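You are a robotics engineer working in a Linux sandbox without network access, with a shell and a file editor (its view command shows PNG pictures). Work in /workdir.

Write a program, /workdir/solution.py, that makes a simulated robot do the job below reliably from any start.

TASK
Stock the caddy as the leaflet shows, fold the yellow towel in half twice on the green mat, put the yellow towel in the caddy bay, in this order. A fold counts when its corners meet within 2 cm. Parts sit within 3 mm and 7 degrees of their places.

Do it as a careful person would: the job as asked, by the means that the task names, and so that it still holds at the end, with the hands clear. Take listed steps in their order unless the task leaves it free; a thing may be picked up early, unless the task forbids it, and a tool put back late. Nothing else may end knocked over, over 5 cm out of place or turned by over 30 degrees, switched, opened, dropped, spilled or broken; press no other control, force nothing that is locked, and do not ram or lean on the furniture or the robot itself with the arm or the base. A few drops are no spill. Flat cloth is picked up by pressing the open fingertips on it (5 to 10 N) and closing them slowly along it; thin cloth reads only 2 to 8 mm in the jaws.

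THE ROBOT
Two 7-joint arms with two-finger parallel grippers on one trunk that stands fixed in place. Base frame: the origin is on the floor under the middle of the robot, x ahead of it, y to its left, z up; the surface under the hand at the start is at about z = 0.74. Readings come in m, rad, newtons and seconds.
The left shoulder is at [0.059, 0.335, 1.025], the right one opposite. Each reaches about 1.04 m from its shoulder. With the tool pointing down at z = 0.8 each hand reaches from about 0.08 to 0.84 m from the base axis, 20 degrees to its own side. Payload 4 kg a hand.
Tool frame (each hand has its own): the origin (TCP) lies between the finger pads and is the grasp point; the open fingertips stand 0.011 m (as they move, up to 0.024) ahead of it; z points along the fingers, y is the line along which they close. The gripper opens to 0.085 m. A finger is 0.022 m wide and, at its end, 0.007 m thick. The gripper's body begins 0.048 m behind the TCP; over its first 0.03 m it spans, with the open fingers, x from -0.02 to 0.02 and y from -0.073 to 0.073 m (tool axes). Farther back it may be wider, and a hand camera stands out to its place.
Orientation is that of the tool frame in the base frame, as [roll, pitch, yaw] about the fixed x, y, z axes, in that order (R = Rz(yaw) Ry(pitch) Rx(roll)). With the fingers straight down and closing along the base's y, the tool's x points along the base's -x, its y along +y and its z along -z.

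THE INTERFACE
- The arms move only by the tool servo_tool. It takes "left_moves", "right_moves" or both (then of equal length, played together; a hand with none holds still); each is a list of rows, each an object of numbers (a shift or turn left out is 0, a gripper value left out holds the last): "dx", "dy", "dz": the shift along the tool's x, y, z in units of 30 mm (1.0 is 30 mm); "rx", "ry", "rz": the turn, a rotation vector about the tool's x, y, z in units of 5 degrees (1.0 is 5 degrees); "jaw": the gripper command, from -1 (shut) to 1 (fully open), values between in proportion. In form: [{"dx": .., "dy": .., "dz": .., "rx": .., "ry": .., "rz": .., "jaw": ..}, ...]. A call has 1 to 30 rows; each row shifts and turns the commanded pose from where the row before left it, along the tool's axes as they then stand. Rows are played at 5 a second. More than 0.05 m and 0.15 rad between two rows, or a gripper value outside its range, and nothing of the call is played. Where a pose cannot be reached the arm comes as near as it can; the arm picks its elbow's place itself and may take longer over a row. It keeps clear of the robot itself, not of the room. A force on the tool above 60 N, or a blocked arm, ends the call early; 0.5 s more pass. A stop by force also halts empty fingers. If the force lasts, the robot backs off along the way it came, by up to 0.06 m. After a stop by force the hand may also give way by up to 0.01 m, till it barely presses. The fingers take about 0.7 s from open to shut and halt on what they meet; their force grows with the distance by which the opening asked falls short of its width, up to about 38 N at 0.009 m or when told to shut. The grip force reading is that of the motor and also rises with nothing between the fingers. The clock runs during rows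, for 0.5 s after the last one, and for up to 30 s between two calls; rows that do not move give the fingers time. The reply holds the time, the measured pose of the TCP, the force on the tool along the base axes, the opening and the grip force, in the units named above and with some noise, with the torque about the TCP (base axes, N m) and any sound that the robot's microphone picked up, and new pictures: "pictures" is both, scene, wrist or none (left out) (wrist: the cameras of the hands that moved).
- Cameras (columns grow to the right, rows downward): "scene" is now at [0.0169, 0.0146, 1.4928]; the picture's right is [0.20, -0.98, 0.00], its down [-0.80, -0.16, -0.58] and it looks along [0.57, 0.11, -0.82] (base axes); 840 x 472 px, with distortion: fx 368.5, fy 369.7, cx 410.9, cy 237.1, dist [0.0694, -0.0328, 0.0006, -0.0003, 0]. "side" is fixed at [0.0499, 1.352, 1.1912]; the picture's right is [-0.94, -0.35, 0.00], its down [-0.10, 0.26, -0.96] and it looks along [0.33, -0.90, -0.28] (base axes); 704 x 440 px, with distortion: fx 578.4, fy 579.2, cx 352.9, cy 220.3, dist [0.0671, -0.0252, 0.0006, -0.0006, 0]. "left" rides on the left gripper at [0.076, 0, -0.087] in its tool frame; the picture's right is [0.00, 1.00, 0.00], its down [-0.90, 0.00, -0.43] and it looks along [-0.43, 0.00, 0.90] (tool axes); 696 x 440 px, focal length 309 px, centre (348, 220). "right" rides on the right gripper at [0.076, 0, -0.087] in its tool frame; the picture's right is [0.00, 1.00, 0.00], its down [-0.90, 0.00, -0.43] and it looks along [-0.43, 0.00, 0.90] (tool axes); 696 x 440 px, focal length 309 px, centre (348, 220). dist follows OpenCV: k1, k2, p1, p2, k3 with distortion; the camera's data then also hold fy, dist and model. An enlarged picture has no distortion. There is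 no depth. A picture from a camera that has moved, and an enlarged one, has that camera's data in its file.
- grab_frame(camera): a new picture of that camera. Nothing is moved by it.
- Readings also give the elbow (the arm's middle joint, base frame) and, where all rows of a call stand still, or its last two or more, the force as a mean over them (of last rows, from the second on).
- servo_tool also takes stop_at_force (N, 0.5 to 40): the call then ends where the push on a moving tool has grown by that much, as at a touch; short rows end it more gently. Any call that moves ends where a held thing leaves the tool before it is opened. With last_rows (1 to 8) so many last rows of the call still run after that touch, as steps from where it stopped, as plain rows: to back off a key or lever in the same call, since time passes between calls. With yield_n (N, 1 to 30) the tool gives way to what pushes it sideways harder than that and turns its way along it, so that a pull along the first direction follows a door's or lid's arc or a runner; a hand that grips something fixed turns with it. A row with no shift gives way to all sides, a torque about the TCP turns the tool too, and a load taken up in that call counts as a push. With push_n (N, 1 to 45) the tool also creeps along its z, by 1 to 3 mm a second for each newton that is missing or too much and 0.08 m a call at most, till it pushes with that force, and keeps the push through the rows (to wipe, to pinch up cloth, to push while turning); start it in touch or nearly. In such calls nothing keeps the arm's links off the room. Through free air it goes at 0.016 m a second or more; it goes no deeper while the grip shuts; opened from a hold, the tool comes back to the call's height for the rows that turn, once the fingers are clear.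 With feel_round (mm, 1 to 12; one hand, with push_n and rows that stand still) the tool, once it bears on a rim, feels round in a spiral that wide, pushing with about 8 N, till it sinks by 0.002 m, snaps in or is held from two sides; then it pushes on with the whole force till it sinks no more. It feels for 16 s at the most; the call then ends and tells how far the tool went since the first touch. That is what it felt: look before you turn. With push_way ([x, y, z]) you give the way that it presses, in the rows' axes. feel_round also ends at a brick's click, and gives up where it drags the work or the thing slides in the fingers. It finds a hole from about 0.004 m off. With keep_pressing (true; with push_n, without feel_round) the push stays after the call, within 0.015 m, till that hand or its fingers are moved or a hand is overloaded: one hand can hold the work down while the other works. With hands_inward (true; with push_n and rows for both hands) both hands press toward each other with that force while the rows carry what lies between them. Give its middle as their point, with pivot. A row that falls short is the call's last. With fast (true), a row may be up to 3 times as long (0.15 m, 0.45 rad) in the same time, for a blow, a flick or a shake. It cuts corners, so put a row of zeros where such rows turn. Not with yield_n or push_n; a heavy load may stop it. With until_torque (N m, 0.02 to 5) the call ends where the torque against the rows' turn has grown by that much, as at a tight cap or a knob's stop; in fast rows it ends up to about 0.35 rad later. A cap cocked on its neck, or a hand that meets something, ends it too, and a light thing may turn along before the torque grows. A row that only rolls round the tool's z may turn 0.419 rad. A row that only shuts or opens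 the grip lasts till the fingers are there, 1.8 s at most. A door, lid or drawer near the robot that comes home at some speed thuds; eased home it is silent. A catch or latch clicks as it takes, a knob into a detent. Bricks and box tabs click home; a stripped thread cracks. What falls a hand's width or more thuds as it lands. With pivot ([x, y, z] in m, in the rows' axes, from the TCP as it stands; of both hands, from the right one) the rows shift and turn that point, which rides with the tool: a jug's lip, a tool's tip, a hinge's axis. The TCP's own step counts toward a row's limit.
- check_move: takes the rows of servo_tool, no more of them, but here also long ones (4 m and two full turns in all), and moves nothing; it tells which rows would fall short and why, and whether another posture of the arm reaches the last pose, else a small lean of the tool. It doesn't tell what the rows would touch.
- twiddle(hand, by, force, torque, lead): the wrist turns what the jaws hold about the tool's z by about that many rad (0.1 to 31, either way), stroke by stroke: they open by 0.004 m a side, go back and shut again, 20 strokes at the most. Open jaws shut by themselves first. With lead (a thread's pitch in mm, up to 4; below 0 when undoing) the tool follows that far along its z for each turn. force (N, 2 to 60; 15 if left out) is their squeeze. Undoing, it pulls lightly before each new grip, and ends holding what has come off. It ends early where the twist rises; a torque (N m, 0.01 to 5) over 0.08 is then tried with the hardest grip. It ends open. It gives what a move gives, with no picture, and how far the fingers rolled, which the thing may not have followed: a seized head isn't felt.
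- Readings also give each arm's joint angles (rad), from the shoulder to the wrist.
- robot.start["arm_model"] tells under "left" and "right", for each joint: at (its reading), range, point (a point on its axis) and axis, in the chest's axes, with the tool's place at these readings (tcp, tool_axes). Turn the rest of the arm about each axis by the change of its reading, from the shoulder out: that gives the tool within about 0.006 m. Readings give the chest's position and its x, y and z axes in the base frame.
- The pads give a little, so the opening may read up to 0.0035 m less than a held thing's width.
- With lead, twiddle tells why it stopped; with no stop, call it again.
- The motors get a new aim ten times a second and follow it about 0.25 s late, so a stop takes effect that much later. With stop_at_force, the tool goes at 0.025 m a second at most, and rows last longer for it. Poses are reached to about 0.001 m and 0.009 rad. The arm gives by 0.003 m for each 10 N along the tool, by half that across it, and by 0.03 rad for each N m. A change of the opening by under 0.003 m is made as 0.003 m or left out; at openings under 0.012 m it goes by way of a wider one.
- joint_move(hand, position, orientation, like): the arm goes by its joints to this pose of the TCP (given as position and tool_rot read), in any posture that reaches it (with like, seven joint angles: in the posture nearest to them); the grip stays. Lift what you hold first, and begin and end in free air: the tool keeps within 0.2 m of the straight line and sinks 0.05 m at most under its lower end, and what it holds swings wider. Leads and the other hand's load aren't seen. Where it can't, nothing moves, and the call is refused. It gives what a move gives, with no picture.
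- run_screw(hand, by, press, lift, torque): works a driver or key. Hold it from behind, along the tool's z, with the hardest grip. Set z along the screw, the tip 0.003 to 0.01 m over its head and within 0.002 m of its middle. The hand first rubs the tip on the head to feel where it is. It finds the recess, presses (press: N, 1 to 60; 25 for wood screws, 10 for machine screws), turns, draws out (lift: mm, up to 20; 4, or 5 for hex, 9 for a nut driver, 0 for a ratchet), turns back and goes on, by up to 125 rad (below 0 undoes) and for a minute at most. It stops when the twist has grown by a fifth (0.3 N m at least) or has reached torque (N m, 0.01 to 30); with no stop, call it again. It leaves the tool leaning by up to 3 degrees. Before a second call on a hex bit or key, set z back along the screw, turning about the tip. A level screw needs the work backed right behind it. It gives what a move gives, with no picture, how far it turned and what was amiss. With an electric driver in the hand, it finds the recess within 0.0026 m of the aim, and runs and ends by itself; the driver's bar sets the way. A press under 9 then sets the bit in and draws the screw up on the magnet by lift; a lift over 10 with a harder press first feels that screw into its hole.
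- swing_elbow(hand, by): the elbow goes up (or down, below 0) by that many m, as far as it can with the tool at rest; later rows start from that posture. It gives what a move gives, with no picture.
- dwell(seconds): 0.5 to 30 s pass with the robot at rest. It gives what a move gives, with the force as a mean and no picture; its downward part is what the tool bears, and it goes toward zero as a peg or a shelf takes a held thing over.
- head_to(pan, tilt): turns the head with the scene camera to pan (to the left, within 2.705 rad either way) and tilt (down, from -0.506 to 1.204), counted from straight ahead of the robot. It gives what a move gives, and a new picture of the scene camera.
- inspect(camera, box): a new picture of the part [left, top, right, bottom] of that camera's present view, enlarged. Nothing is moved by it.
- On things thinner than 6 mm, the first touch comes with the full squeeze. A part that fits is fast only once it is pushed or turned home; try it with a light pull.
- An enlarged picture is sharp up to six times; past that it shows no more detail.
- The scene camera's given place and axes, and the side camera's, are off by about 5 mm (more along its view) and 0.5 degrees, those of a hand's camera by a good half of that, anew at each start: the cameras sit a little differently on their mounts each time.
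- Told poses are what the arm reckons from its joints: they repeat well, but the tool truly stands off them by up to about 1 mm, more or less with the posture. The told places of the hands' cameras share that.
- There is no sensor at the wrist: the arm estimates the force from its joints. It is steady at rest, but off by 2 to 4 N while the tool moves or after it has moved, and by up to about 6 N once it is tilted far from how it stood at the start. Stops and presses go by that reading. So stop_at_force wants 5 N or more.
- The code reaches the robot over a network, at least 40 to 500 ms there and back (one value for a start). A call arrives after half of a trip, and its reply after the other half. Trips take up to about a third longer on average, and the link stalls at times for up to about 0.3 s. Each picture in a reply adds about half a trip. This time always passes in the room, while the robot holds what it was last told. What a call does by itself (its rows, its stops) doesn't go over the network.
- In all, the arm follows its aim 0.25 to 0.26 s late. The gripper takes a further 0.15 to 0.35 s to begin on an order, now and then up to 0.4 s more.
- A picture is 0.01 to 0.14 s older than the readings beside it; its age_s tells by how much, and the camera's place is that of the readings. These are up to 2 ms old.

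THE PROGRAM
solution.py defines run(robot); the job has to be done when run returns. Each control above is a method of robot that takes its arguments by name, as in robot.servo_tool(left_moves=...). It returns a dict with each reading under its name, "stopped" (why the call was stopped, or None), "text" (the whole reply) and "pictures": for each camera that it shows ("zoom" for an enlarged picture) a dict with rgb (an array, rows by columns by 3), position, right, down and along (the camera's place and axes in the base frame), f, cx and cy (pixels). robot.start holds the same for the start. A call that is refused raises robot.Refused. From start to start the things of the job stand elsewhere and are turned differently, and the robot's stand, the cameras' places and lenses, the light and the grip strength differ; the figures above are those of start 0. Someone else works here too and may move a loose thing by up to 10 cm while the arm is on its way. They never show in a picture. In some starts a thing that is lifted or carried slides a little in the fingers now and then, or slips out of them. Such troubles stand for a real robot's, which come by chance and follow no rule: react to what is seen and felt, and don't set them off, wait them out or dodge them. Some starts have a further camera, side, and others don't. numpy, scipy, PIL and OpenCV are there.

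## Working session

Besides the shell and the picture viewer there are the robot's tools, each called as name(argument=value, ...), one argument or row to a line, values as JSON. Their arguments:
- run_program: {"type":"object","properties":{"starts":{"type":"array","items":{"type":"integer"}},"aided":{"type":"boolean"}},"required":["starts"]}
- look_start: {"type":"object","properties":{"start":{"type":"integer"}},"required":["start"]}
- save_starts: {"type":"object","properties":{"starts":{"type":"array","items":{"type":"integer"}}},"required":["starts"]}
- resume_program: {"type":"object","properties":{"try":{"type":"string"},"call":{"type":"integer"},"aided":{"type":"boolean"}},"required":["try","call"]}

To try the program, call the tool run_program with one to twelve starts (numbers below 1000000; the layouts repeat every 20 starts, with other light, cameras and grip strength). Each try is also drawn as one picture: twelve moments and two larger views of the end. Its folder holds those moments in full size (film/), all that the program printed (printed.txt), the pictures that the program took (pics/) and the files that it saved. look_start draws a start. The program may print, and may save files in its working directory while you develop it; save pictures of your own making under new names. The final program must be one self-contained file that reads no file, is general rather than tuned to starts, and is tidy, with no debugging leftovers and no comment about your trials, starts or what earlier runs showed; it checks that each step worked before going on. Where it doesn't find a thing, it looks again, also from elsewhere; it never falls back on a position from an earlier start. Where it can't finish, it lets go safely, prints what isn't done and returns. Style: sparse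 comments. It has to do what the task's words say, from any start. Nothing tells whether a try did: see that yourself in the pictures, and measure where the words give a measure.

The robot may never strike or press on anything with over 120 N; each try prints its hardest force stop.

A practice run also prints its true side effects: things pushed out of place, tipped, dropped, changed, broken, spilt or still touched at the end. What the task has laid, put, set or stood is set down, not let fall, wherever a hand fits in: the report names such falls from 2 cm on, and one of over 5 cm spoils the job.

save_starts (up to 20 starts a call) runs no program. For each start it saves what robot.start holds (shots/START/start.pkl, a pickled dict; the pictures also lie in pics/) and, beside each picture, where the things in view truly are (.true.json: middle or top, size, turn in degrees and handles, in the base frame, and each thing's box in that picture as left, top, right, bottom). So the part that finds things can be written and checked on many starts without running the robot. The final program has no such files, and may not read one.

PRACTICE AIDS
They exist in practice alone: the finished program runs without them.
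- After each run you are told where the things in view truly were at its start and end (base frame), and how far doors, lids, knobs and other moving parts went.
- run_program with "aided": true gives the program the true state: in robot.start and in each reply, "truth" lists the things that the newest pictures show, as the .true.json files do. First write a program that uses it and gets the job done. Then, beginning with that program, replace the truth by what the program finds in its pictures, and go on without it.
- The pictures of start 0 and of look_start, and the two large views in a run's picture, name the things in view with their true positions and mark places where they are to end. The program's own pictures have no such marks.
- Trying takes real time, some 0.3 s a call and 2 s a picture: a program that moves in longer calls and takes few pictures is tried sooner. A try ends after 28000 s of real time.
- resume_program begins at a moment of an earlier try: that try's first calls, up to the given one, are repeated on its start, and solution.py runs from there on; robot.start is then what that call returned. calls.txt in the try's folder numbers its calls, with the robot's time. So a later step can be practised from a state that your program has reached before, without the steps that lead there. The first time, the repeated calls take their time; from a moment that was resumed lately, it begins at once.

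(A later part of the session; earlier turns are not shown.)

run_program(
  starts=[0,1,2,3,4,5,6,7,8,9,10,11],
  aided=true,
)

```text
start 0: the program ran to its end; ended at 305 s after 122 calls; force stops 0; side effects: none; picture: runs/081_start0/film.png
truly, at the start (base frame, m): mix oil bottle middle [0.643, -0.261, 0.789], turned -168.0 degrees; mix oil bottle middle [0.756, -0.239, 0.789], turned 22.0 degrees; fuel stabilizer bottle middle [0.402, -0.228, 0.796], turned 96.0 degrees; grease jar middle [0.553, -0.246, 0.769], turned -61.0 degrees; plug socket middle [0.409, -0.165, 0.771], turned -177.0 degrees; long spark plug middle [0.46, -0.182, 0.787], turned 0.0 degrees; long spark plug middle [0.46, -0.23, 0.787], turned 0.0 degrees; tire gauge middle [0.46, -0.278, 0.808], turned 0.0 degrees; yellow towel middle [0.635, 0.331, 0.764], its own corners [[0.618, 0.339, 0.743], [0.616, 0.234, 0.75], [0.602, 0.24, 0.759], [0.692, 0.39, 0.743]], 24% lying open; green mat top [0.6, 0.335, 0.742], turned -90.0 degrees; caddy bay top [0.519, -0.01, 0.744], turned -90.0 degrees; tractor caddy middle [0.575, -0.01, 0.757], turned -90.0 degrees
truly, at the end (base frame, m): mix oil bottle middle [0.643, -0.261, 0.789], turned -168.0 degrees; mix oil bottle middle [0.756, -0.239, 0.789], turned 22.0 degrees; fuel stabilizer bottle middle [0.402, -0.228, 0.796], turned 96.0 degrees; grease jar middle [0.553, -0.246, 0.769], turned -61.0 degrees; plug socket middle [0.409, -0.165, 0.771], turned -177.0 degrees; long spark plug middle [0.46, -0.182, 0.787], turned 0.0 degrees; long spark plug middle [0.46, -0.23, 0.787], turned 0.0 degrees; tire gauge middle [0.46, -0.278, 0.808], turned 0.0 degrees; yellow towel middle [0.652, 0.367, 0.748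], its own corners [[0.542, 0.431, 0.75], [0.724, 0.401, 0.765], [0.777, 0.216, 0.76], [0.509, 0.236, 0.743]], 72% lying open; green mat top [0.6, 0.335, 0.742], turned -90.0 degrees; caddy bay top [0.519, -0.01, 0.744], turned -90.0 degrees; tractor caddy middle [0.575, -0.01, 0.757], turned -90.0 degrees

start 1: the program ran to its end; ended at 264 s after 124 calls; force stops 0; side effects: none; picture: runs/081_start1/film.png
truly, at the start (base frame, m): mix oil bottle middle [0.461, -0.372, 0.789], turned 104.0 degrees; mix oil bottle middle [0.66, -0.434, 0.789], turned -148.0 degrees; fuel stabilizer bottle middle [0.813, -0.373, 0.796], turned 88.0 degrees; grease jar middle [0.526, -0.448, 0.769], turned 173.0 degrees; plug socket middle [0.464, -0.263, 0.771], turned 51.0 degrees; long spark plug middle [0.51, -0.282, 0.787], turned 0.0 degrees; long spark plug middle [0.51, -0.33, 0.787], turned 0.0 degrees; tire gauge middle [0.51, -0.378, 0.808], turned 0.0 degrees; yellow towel middle [0.638, 0.208, 0.764], its own corners [[0.62, 0.221, 0.743], [0.601, 0.114, 0.764], [0.568, 0.138, 0.773], [0.711, 0.263, 0.743]], 24% lying open; green mat top [0.65, 0.235, 0.742], turned -90.0 degrees; caddy bay top [0.569, -0.11, 0.744], turned -90.0 degrees; tractor caddy middle [0.625, -0.11, 0.757], turned -90.0 degrees
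truly, at the end (base frame, m): mix oil bottle middle [0.461, -0.372, 0.789], turned 104.0 degrees; mix oil bottle middle [0.66, -0.434, 0.789], turned -148.0 degrees; fuel stabilizer bottle middle [0.813, -0.373, 0.796], turned 88.0 degrees; grease jar middle [0.526, -0.448, 0.769], turned 173.0 degrees; plug socket middle [0.464, -0.263, 0.771], turned 51.0 degrees; long spark plug middle [0.51, -0.282, 0.787], turned 0.0 degrees; long spark plug middle [0.51, -0.33, 0.787], turned 0.0 degrees; tire gauge middle [0.51, -0.378, 0.808], turned 0.0 degrees; yellow towel middle [0.59, 0.206, 0.745], its own corners [[0.661, 0.36, 0.759], [0.667, 0.074, 0.748], [0.646, 0.049, 0.743], [0.662, 0.341, 0.748]], 51% lying open; green mat top [0.65, 0.235, 0.742], turned -90.0 degrees; caddy bay top [0.569, -0.11, 0.744], turned -90.0 degrees; tractor caddy middle [0.625, -0.11, 0.757], turned -90.0 degrees; leaflet middle [0.983, -0.154, 0.873], turned -97.0 degrees

start 2: the program ran to its end; ended at 206 s after 103 calls; force stops 0; side effects: none; picture: runs/081_start2/film.png
truly, at the start (base frame, m): mix oil bottle middle [0.653, -0.395, 0.789], turned 4.0 degrees; mix oil bottle middle [0.807, -0.191, 0.789], turned 58.0 degrees; fuel stabilizer bottle middle [0.624, -0.325, 0.796], turned 168.0 degrees; grease jar middle [0.693, -0.293, 0.769], turned 135.0 degrees; plug socket middle [0.507, -0.323, 0.771], turned -20.0 degrees; long spark plug middle [0.46, -0.282, 0.787], turned 0.0 degrees; long spark plug middle [0.46, -0.33, 0.787], turned 0.0 degrees; tire gauge middle [0.46, -0.378, 0.808], turned 0.0 degrees; yellow towel middle [0.576, 0.245, 0.768], its own corners [[0.554, 0.264, 0.743], [0.529, 0.163, 0.757], [0.51, 0.177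, 0.762], [0.645, 0.297, 0.743]], 19% lying open; caddy bay top [0.519, -0.11, 0.744], turned -90.0 degrees; tractor caddy middle [0.575, -0.11, 0.757], turned -90.0 degrees
truly, at the end (base frame, m): mix oil bottle middle [0.653, -0.395, 0.789], turned 4.0 degrees; mix oil bottle middle [0.807, -0.191, 0.789], turned 58.0 degrees; fuel stabilizer bottle middle [0.624, -0.325, 0.796], turned 168.0 degrees; grease jar middle [0.693, -0.293, 0.769], turned 135.0 degrees; plug socket middle [0.507, -0.323, 0.771], turned -20.0 degrees; long spark plug middle [0.46, -0.282, 0.787], turned 0.0 degrees; long spark plug middle [0.46, -0.33, 0.787], turned 0.0 degrees; tire gauge middle [0.46, -0.378, 0.808], turned 0.0 degrees; yellow towel middle [0.587, 0.194, 0.749], its own corners [[0.63, 0.319, 0.748], [0.621, 0.044, 0.743], [0.716, 0.136, 0.751], [0.69, 0.261, 0.743]], 47% lying open; green mat top [0.6, 0.235, 0.742], turned -90.0 degrees; caddy bay top [0.519, -0.11, 0.744], turned -90.0 degrees; tractor caddy middle [0.575, -0.11, 0.757], turned -90.0 degrees

start 3: the program ran to its end; ended at 270 s after 117 calls; force stops 0; side effects: none; picture: runs/081_start3/film.png
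truly, at the start (base frame, m): mix oil bottle middle [0.481, -0.371, 0.789], turned 1.0 degrees; mix oil bottle middle [0.593, -0.341, 0.789], turned -35.0 degrees; fuel stabilizer bottle middle [0.368, -0.379, 0.796], turned -148.0 degrees; grease jar middle [0.669, -0.241, 0.769], turned -125.0 degrees; plug socket middle [0.524, -0.264, 0.771], turned 54.0 degrees; long spark plug middle [0.36, -0.232, 0.787], turned 0.0 degrees; long spark plug middle [0.36, -0.28, 0.787], turned 0.0 degrees; tire gauge middle [0.36, -0.328, 0.808], turned 0.0 degrees; yellow towel middle [0.514, 0.246, 0.762], its own corners [[0.49, 0.266, 0.743], [0.498, 0.161, 0.782], [0.457, 0.155, 0.785], [0.597, 0.281, 0.743]], 25% lying open; green mat top [0.5, 0.285, 0.742], turned -90.0 degrees; caddy bay top [0.419, -0.06, 0.744], turned -90.0 degrees; tractor caddy middle [0.475, -0.06, 0.757], turned -90.0 degrees
truly, at the end (base frame, m): mix oil bottle middle [0.481, -0.371, 0.789], turned 1.0 degrees; mix oil bottle middle [0.593, -0.341, 0.789], turned -35.0 degrees; fuel stabilizer bottle middle [0.368, -0.379, 0.796], turned -148.0 degrees; grease jar middle [0.669, -0.241, 0.769], turned -125.0 degrees; plug socket middle [0.524, -0.264, 0.771], turned 54.0 degrees; long spark plug middle [0.36, -0.232, 0.787], turned 0.0 degrees; long spark plug middle [0.36, -0.28, 0.787], turned 0.0 degrees; tire gauge middle [0.36, -0.328, 0.808], turned 0.0 degrees; yellow towel middle [0.482, 0.297, 0.745], its own corners [[0.345, 0.136, 0.745], [0.623, 0.161, 0.756], [0.601, 0.473, 0.753], [0.332, 0.416, 0.752]], 92% lying open; green mat top [0.5, 0.285, 0.742], turned -90.0 degrees; caddy bay top [0.382, -0.061, 0.744], turned -87.0 degrees; tractor caddy middle [0.438, -0.058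, 0.757], turned -87.0 degrees

start 4: the program ran to its end; ended at 272 s after 135 calls; force stops 0; side effects: none; picture: runs/081_start4/film.png
truly, at the start (base frame, m): mix oil bottle middle [0.617, -0.389, 0.789], turned 90.0 degrees; mix oil bottle middle [0.659, -0.239, 0.789], turned -87.0 degrees; fuel stabilizer bottle middle [0.513, -0.258, 0.796], turned -172.0 degrees; grease jar middle [0.514, -0.319, 0.769], turned -75.0 degrees; plug socket middle [0.605, -0.235, 0.771], turned 163.0 degrees; long spark plug middle [0.41, -0.232, 0.787], turned 0.0 degrees; long spark plug middle [0.41, -0.28, 0.787], turned 0.0 degrees; tire gauge middle [0.41, -0.328, 0.808], turned 0.0 degrees; yellow towel middle [0.576, 0.344, 0.768], its own corners [[0.552, 0.361, 0.743], [0.539, 0.26, 0.747], [0.533, 0.268, 0.769], [0.636, 0.412, 0.743]], 20% lying open; green mat top [0.55, 0.285, 0.742], turned -90.0 degrees; caddy bay top [0.469, -0.06, 0.744], turned -90.0 degrees; tractor caddy middle [0.525, -0.06, 0.757], turned -90.0 degrees; leaflet middle [0.866, -0.181, 0.873], turned -94.0 degrees
truly, at the end (base frame, m): mix oil bottle middle [0.617, -0.389, 0.789], turned 90.0 degrees; mix oil bottle middle [0.659, -0.239, 0.789], turned -87.0 degrees; fuel stabilizer bottle middle [0.513, -0.258, 0.796], turned -172.0 degrees; grease jar middle [0.514, -0.319, 0.769], turned -75.0 degrees; plug socket middle [0.605, -0.235, 0.771], turned 163.0 degrees; long spark plug middle [0.41, -0.232, 0.787], turned 0.0 degrees; long spark plug middle [0.41, -0.28, 0.787], turned 0.0 degrees; tire gauge middle [0.41, -0.328, 0.808], turned 0.0 degrees; yellow towel middle [0.501, 0.342, 0.749], its own corners [[0.461, 0.318, 0.757],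 [0.57, 0.395, 0.743], [0.591, 0.403, 0.743], [0.587, 0.42, 0.743]], 27% lying open; green mat top [0.55, 0.285, 0.742], turned -90.0 degrees; caddy bay top [0.469, -0.06, 0.744], turned -90.0 degrees; tractor caddy middle [0.525, -0.06, 0.757], turned -90.0 degrees

start 5: the program ran to its end; ended at 296 s after 150 calls; force stops 0; side effects: none; picture: runs/081_start5/film.png
truly, at the start (base frame, m): mix oil bottle middle [0.64, -0.379, 0.789], turned -80.0 degrees; mix oil bottle middle [0.653, -0.511, 0.789], turned 44.0 degrees; fuel stabilizer bottle middle [0.559, -0.399, 0.796], turned 6.0 degrees; grease jar middle [0.352, -0.54, 0.769], turned -150.0 degrees; plug socket middle [0.421, -0.457, 0.771], turned 124.0 degrees; long spark plug middle [0.36, -0.382, 0.787], turned 0.0 degrees; long spark plug middle [0.36, -0.43, 0.787], turned 0.0 degrees; tire gauge middle [0.36, -0.478, 0.808], turned 0.0 degrees; yellow towel middle [0.468, 0.172, 0.764], its own corners [[0.45, 0.198, 0.743], [0.419, 0.077, 0.778], [0.403, 0.109, 0.769], [0.565, 0.206, 0.743]], 26% lying open; green mat top [0.5, 0.135, 0.742], turned -90.0 degrees; caddy bay top [0.419, -0.21, 0.744], turned -90.0 degrees; tractor caddy middle [0.475, -0.21, 0.757], turned -90.0 degrees
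truly, at the end (base frame, m): mix oil bottle middle [0.64, -0.379, 0.789], turned -80.0 degrees; mix oil bottle middle [0.653, -0.511, 0.789], turned 44.0 degrees; fuel stabilizer bottle middle [0.559, -0.399, 0.796], turned 6.0 degrees; grease jar middle [0.352, -0.54, 0.769], turned -150.0 degrees; plug socket middle [0.421, -0.457, 0.771], turned 124.0 degrees; long spark plug middle [0.36, -0.382, 0.787], turned 0.0 degrees; long spark plug middle [0.36, -0.43, 0.787], turned 0.0 degrees; tire gauge middle [0.36, -0.478, 0.808], turned 0.0 degrees; yellow towel middle [0.484, 0.204, 0.747], its own corners [[0.556, 0.262, 0.744], [0.554, 0.266, 0.747], [0.534, 0.312, 0.763], [0.437, 0.16, 0.752]], 27% lying open; green mat top [0.5, 0.135, 0.742], turned -90.0 degrees; caddy bay top [0.419, -0.21, 0.744], turned -90.0 degrees; tractor caddy middle [0.475, -0.21, 0.757], turned -90.0 degrees

start 6: the program ran to its end; ended at 304 s after 135 calls; force stops 0; side effects: none; picture: runs/081_start6/film.png
truly, at the start (base frame, m): mix oil bottle middle [0.484, -0.225, 0.789], turned 4.0 degrees; mix oil bottle middle [0.43, -0.312, 0.789], turned -73.0 degrees; fuel stabilizer bottle middle [0.51, -0.312, 0.796], turned -76.0 degrees; grease jar middle [0.656, -0.226, 0.769], turned 61.0 degrees; plug socket middle [0.626, -0.304, 0.771], turned 137.0 degrees; long spark plug middle [0.36, -0.232, 0.787], turned 0.0 degrees; long spark plug middle [0.36, -0.28, 0.787], turned 0.0 degrees; tire gauge middle [0.36, -0.328, 0.808], turned 0.0 degrees; yellow towel middle [0.538, 0.258, 0.764], its own corners [[0.508, 0.277, 0.743], [0.517, 0.155, 0.777], [0.472, 0.218, 0.779], [0.624, 0.315, 0.743]], 24% lying open; green mat top [0.5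, 0.285, 0.742], turned -90.0 degrees; caddy bay top [0.419, -0.06, 0.744], turned -90.0 degrees; tractor caddy middle [0.475, -0.06, 0.757], turned -90.0 degrees
truly, at the end (base frame, m): mix oil bottle middle [0.484, -0.225, 0.789], turned 4.0 degrees; mix oil bottle middle [0.43, -0.312, 0.789], turned -73.0 degrees; fuel stabilizer bottle middle [0.51, -0.312, 0.796], turned -76.0 degrees; grease jar middle [0.656, -0.226, 0.769], turned 61.0 degrees; plug socket middle [0.626, -0.304, 0.771], turned 137.0 degrees; long spark plug middle [0.36, -0.232, 0.787], turned 0.0 degrees; long spark plug middle [0.36, -0.28, 0.787], turned 0.0 degrees; tire gauge middle [0.36, -0.328, 0.808], turned 0.0 degrees; yellow towel middle [0.505, 0.3, 0.749], its own corners [[0.388, 0.157, 0.747], [0.328, 0.402, 0.756], [0.547, 0.273, 0.745], [0.678, 0.227, 0.747]], 70% lying open; green mat top [0.5, 0.285, 0.742], turned -90.0 degrees; caddy bay top [0.419, -0.061, 0.744], turned -91.0 degrees; tractor caddy middle [0.475, -0.061, 0.757], turned -91.0 degrees; leaflet middle [0.829, -0.175, 0.873], turned -82.0 degrees

start 7: the program ran to its end; ended at 287 s after 141 calls; force stops 0; side effects: none; picture: runs/081_start7/film.png
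truly, at the start (base frame, m): mix oil bottle middle [0.442, -0.335, 0.789], turned -63.0 degrees; mix oil bottle middle [0.577, -0.186, 0.789], turned -117.0 degrees; fuel stabilizer bottle middle [0.526, -0.339, 0.796], turned -91.0 degrees; grease jar middle [0.51, -0.231, 0.769], turned -170.0 degrees; plug socket middle [0.308, -0.17, 0.771], turned 0.0 degrees; long spark plug middle [0.36, -0.182, 0.787], turned 0.0 degrees; long spark plug middle [0.36, -0.23, 0.787], turned 0.0 degrees; tire gauge middle [0.36, -0.278, 0.808], turned 0.0 degrees; yellow towel middle [0.529, 0.277, 0.76], its own corners [[0.533, 0.291, 0.743], [0.453, 0.226, 0.746], [0.455, 0.21, 0.757], [0.662, 0.313, 0.744]], 28% lying open; green mat top [0.5, 0.335, 0.742], turned -90.0 degrees; caddy bay top [0.419, -0.01, 0.744], turned -90.0 degrees; tractor caddy middle [0.475, -0.01, 0.757], turned -90.0 degrees; leaflet middle [0.828, -0.079, 0.873], turned -98.0 degrees
truly, at the end (base frame, m): mix oil bottle middle [0.442, -0.335, 0.789], turned -63.0 degrees; mix oil bottle middle [0.577, -0.186, 0.789], turned -117.0 degrees; fuel stabilizer bottle middle [0.526, -0.339, 0.796], turned -91.0 degrees; grease jar middle [0.51, -0.231, 0.769], turned -170.0 degrees; plug socket middle [0.308, -0.17, 0.771], turned 0.0 degrees; long spark plug middle [0.36, -0.182, 0.787], turned 0.0 degrees; long spark plug middle [0.36, -0.23, 0.787], turned 0.0 degrees; tire gauge middle [0.36, -0.278, 0.808], turned 0.0 degrees; yellow towel middle [0.503, 0.313, 0.745], its own corners [[0.58, 0.469, 0.748], [0.606, 0.177, 0.744], [0.566, 0.171, 0.743], [0.564, 0.455, 0.744]], 52% lying open; green mat top [0.5, 0.335, 0.742], turned -90.0 degrees; caddy bay top [0.419, -0.01, 0.744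], turned -90.0 degrees; tractor caddy middle [0.475, -0.01, 0.757], turned -90.0 degrees; leaflet middle [0.828, -0.079, 0.873], turned -98.0 degrees

start 8: the program ran to its end; ended at 405 s after 191 calls; force stops 0; side effects: none; picture: runs/081_start8/film.png
truly, at the start (base frame, m): mix oil bottle middle [0.571, -0.223, 0.789], turned -146.0 degrees; mix oil bottle middle [0.35, -0.217, 0.789], turned -45.0 degrees; fuel stabilizer bottle middle [0.486, -0.24, 0.796], turned 133.0 degrees; grease jar middle [0.667, -0.335, 0.769], turned 144.0 degrees; plug socket middle [0.485, -0.39, 0.771], turned 5.0 degrees; long spark plug middle [0.41, -0.232, 0.787], turned 0.0 degrees; long spark plug middle [0.41, -0.28, 0.787], turned 0.0 degrees; tire gauge middle [0.41, -0.328, 0.808], turned 0.0 degrees; yellow towel middle [0.613, 0.236, 0.763], its own corners [[0.589, 0.254, 0.743], [0.564, 0.139, 0.768], [0.552, 0.18, 0.773], [0.699, 0.285, 0.743]], 24% lying open; green mat top [0.55, 0.285, 0.742], turned -90.0 degrees; caddy bay top [0.469, -0.06, 0.744], turned -90.0 degrees; tractor caddy middle [0.525, -0.06, 0.757], turned -90.0 degrees
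truly, at the end (base frame, m): mix oil bottle middle [0.571, -0.223, 0.789], turned -146.0 degrees; mix oil bottle middle [0.35, -0.217, 0.789], turned -45.0 degrees; fuel stabilizer bottle middle [0.486, -0.24, 0.796], turned 133.0 degrees; grease jar middle [0.667, -0.335, 0.769], turned 144.0 degrees; plug socket middle [0.485, -0.39, 0.771], turned 5.0 degrees; long spark plug middle [0.41, -0.232, 0.787], turned 0.0 degrees; long spark plug middle [0.41, -0.28, 0.787], turned 0.0 degrees; tire gauge middle [0.41, -0.328, 0.808], turned 0.0 degrees; yellow towel middle [0.497, 0.342, 0.749], its own corners [[0.544, 0.425, 0.759], [0.576, 0.422, 0.751], [0.57, 0.399, 0.743], [0.549, 0.402, 0.743]], 27% lying open; green mat top [0.55, 0.285, 0.742], turned -90.0 degrees; caddy bay top [0.469, -0.06, 0.744], turned -90.0 degrees; tractor caddy middle [0.525, -0.06, 0.757], turned -90.0 degrees

start 9: the program ran to its end; ended at 359 s after 181 calls; force stops 0; side effects: none; picture: runs/081_start9/film.png
truly, at the start (base frame, m): mix oil bottle middle [0.531, -0.394, 0.789], turned 168.0 degrees; mix oil bottle middle [0.428, -0.384, 0.789], turned -172.0 degrees; fuel stabilizer bottle middle [0.61, -0.5, 0.796], turned 11.0 degrees; grease jar middle [0.677, -0.365, 0.769], turned -105.0 degrees; plug socket middle [0.35, -0.535, 0.771], turned -89.0 degrees; long spark plug middle [0.36, -0.382, 0.787], turned 0.0 degrees; long spark plug middle [0.36, -0.43, 0.787], turned 0.0 degrees; tire gauge middle [0.36, -0.478, 0.808], turned 0.0 degrees; yellow towel middle [0.54, 0.152, 0.762], its own corners [[0.523, 0.165, 0.743], [0.498, 0.055, 0.775], [0.495, 0.051, 0.782], [0.634, 0.211, 0.743]], 27% lying open; green mat top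 [0.5, 0.135, 0.742], turned -90.0 degrees; caddy bay top [0.419, -0.21, 0.744], turned -90.0 degrees; tractor caddy middle [0.475, -0.21, 0.757], turned -90.0 degrees
truly, at the end (base frame, m): mix oil bottle middle [0.531, -0.394, 0.789], turned 168.0 degrees; mix oil bottle middle [0.428, -0.384, 0.789], turned -172.0 degrees; fuel stabilizer bottle middle [0.61, -0.5, 0.796], turned 11.0 degrees; grease jar middle [0.677, -0.365, 0.769], turned -105.0 degrees; plug socket middle [0.35, -0.535, 0.771], turned -89.0 degrees; long spark plug middle [0.36, -0.382, 0.787], turned 0.0 degrees; long spark plug middle [0.36, -0.43, 0.787], turned 0.0 degrees; tire gauge middle [0.36, -0.478, 0.808], turned 0.0 degrees; yellow towel middle [0.487, 0.203, 0.749], its own corners [[0.56, 0.305, 0.743], [0.555, 0.261, 0.743], [0.559, 0.255, 0.743], [0.438, 0.166, 0.768]], 28% lying open; green mat top [0.5, 0.135, 0.742], turned -90.0 degrees; caddy bay top [0.419, -0.21, 0.744], turned -90.0 degrees; tractor caddy middle [0.475, -0.21, 0.757], turned -90.0 degrees; leaflet middle [0.83, -0.299, 0.873], turned -93.0 degrees

start 10: the program ran to its end; ended at 294 s after 161 calls; force stops 0; side effects: none; picture: runs/081_start10/film.png
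truly, at the start (base frame, m): mix oil bottle middle [0.46, -0.238, 0.789], turned -170.0 degrees; mix oil bottle middle [0.539, -0.357, 0.789], turned 48.0 degrees; fuel stabilizer bottle middle [0.474, -0.36, 0.796], turned -10.0 degrees; grease jar middle [0.371, -0.373, 0.769], turned 135.0 degrees; plug socket middle [0.271, -0.398, 0.771], turned -79.0 degrees; long spark plug middle [0.31, -0.232, 0.787], turned 0.0 degrees; long spark plug middle [0.31, -0.28, 0.787], turned 0.0 degrees; tire gauge middle [0.31, -0.328, 0.808], turned 0.0 degrees; yellow towel middle [0.5, 0.298, 0.766], its own corners [[0.487, 0.302, 0.743], [0.51, 0.2, 0.781], [0.452, 0.229, 0.75], [0.556, 0.335, 0.743]], 20% lying open; green mat top [0.45, 0.285, 0.742], turned -90.0 degrees; caddy bay top [0.369, -0.06, 0.744], turned -90.0 degrees; tractor caddy middle [0.425, -0.06, 0.757], turned -90.0 degrees; leaflet middle [0.789, -0.165, 0.873], turned -93.0 degrees
truly, at the end (base frame, m): mix oil bottle middle [0.46, -0.238, 0.789], turned -170.0 degrees; mix oil bottle middle [0.539, -0.357, 0.789], turned 48.0 degrees; fuel stabilizer bottle middle [0.474, -0.36, 0.796], turned -10.0 degrees; grease jar middle [0.371, -0.373, 0.769], turned 135.0 degrees; plug socket middle [0.271, -0.398, 0.771], turned -79.0 degrees; long spark plug middle [0.31, -0.232, 0.787], turned 0.0 degrees; long spark plug middle [0.31, -0.28, 0.787], turned 0.0 degrees; tire gauge middle [0.31, -0.328, 0.808], turned 0.0 degrees; yellow towel middle [0.496, 0.343, 0.752], its own corners [[0.572, 0.407, 0.743], [0.407, 0.305, 0.743], [0.568, 0.445, 0.753], [0.597, 0.332, 0.749]], 29% lying open; green mat top [0.45, 0.285, 0.742], turned -90.0 degrees; caddy bay top [0.369, -0.06, 0.744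], turned -90.0 degrees; tractor caddy middle [0.425, -0.06, 0.757], turned -90.0 degrees; leaflet middle [0.789, -0.165, 0.873], turned -93.0 degrees

start 11: the program ran to its end; ended at 276 s after 126 calls; force stops 0; side effects: none; picture: runs/081_start11/film.png
truly, at the start (base frame, m): mix oil bottle middle [0.43, -0.413, 0.789], turned -91.0 degrees; mix oil bottle middle [0.627, -0.289, 0.789], turned 109.0 degrees; fuel stabilizer bottle middle [0.312, -0.324, 0.796], turned -90.0 degrees; grease jar middle [0.463, -0.35, 0.769], turned -178.0 degrees; plug socket middle [0.561, -0.346, 0.771], turned -46.0 degrees; long spark plug middle [0.36, -0.282, 0.787], turned 0.0 degrees; long spark plug middle [0.36, -0.33, 0.787], turned 0.0 degrees; tire gauge middle [0.36, -0.378, 0.808], turned 0.0 degrees; yellow towel middle [0.484, 0.249, 0.763], its own corners [[0.473, 0.273, 0.743], [0.4, 0.192, 0.754], [0.422, 0.182, 0.775], [0.602, 0.299, 0.743]], 26% lying open; green mat top [0.5, 0.235, 0.742], turned -90.0 degrees; caddy bay top [0.419, -0.11, 0.744], turned -90.0 degrees; leaflet middle [0.799, -0.227, 0.873], turned -92.0 degrees; tractor caddy middle [0.475, -0.11, 0.757], turned -90.0 degrees
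truly, at the end (base frame, m): mix oil bottle middle [0.43, -0.413, 0.789], turned -91.0 degrees; mix oil bottle middle [0.627, -0.289, 0.789], turned 109.0 degrees; fuel stabilizer bottle middle [0.312, -0.324, 0.796], turned -90.0 degrees; grease jar middle [0.463, -0.35, 0.769], turned -178.0 degrees; plug socket middle [0.561, -0.346, 0.771], turned -46.0 degrees; long spark plug middle [0.36, -0.282, 0.787], turned 0.0 degrees; long spark plug middle [0.36, -0.33, 0.787], turned 0.0 degrees; tire gauge middle [0.36, -0.378, 0.808], turned 0.0 degrees; yellow towel middle [0.478, 0.242, 0.747], its own corners [[0.341, 0.399, 0.754], [0.595, 0.349, 0.743], [0.622, 0.088, 0.758], [0.342, 0.087, 0.756]], 85% lying open; green mat top [0.5, 0.235, 0.742], turned -90.0 degrees; caddy bay top [0.419, -0.11, 0.744], turned -90.0 degrees; tractor caddy middle [0.475, -0.11, 0.757], turned -90.0 degrees; leaflet middle [0.799, -0.227, 0.873], turned -92.0 degrees
```

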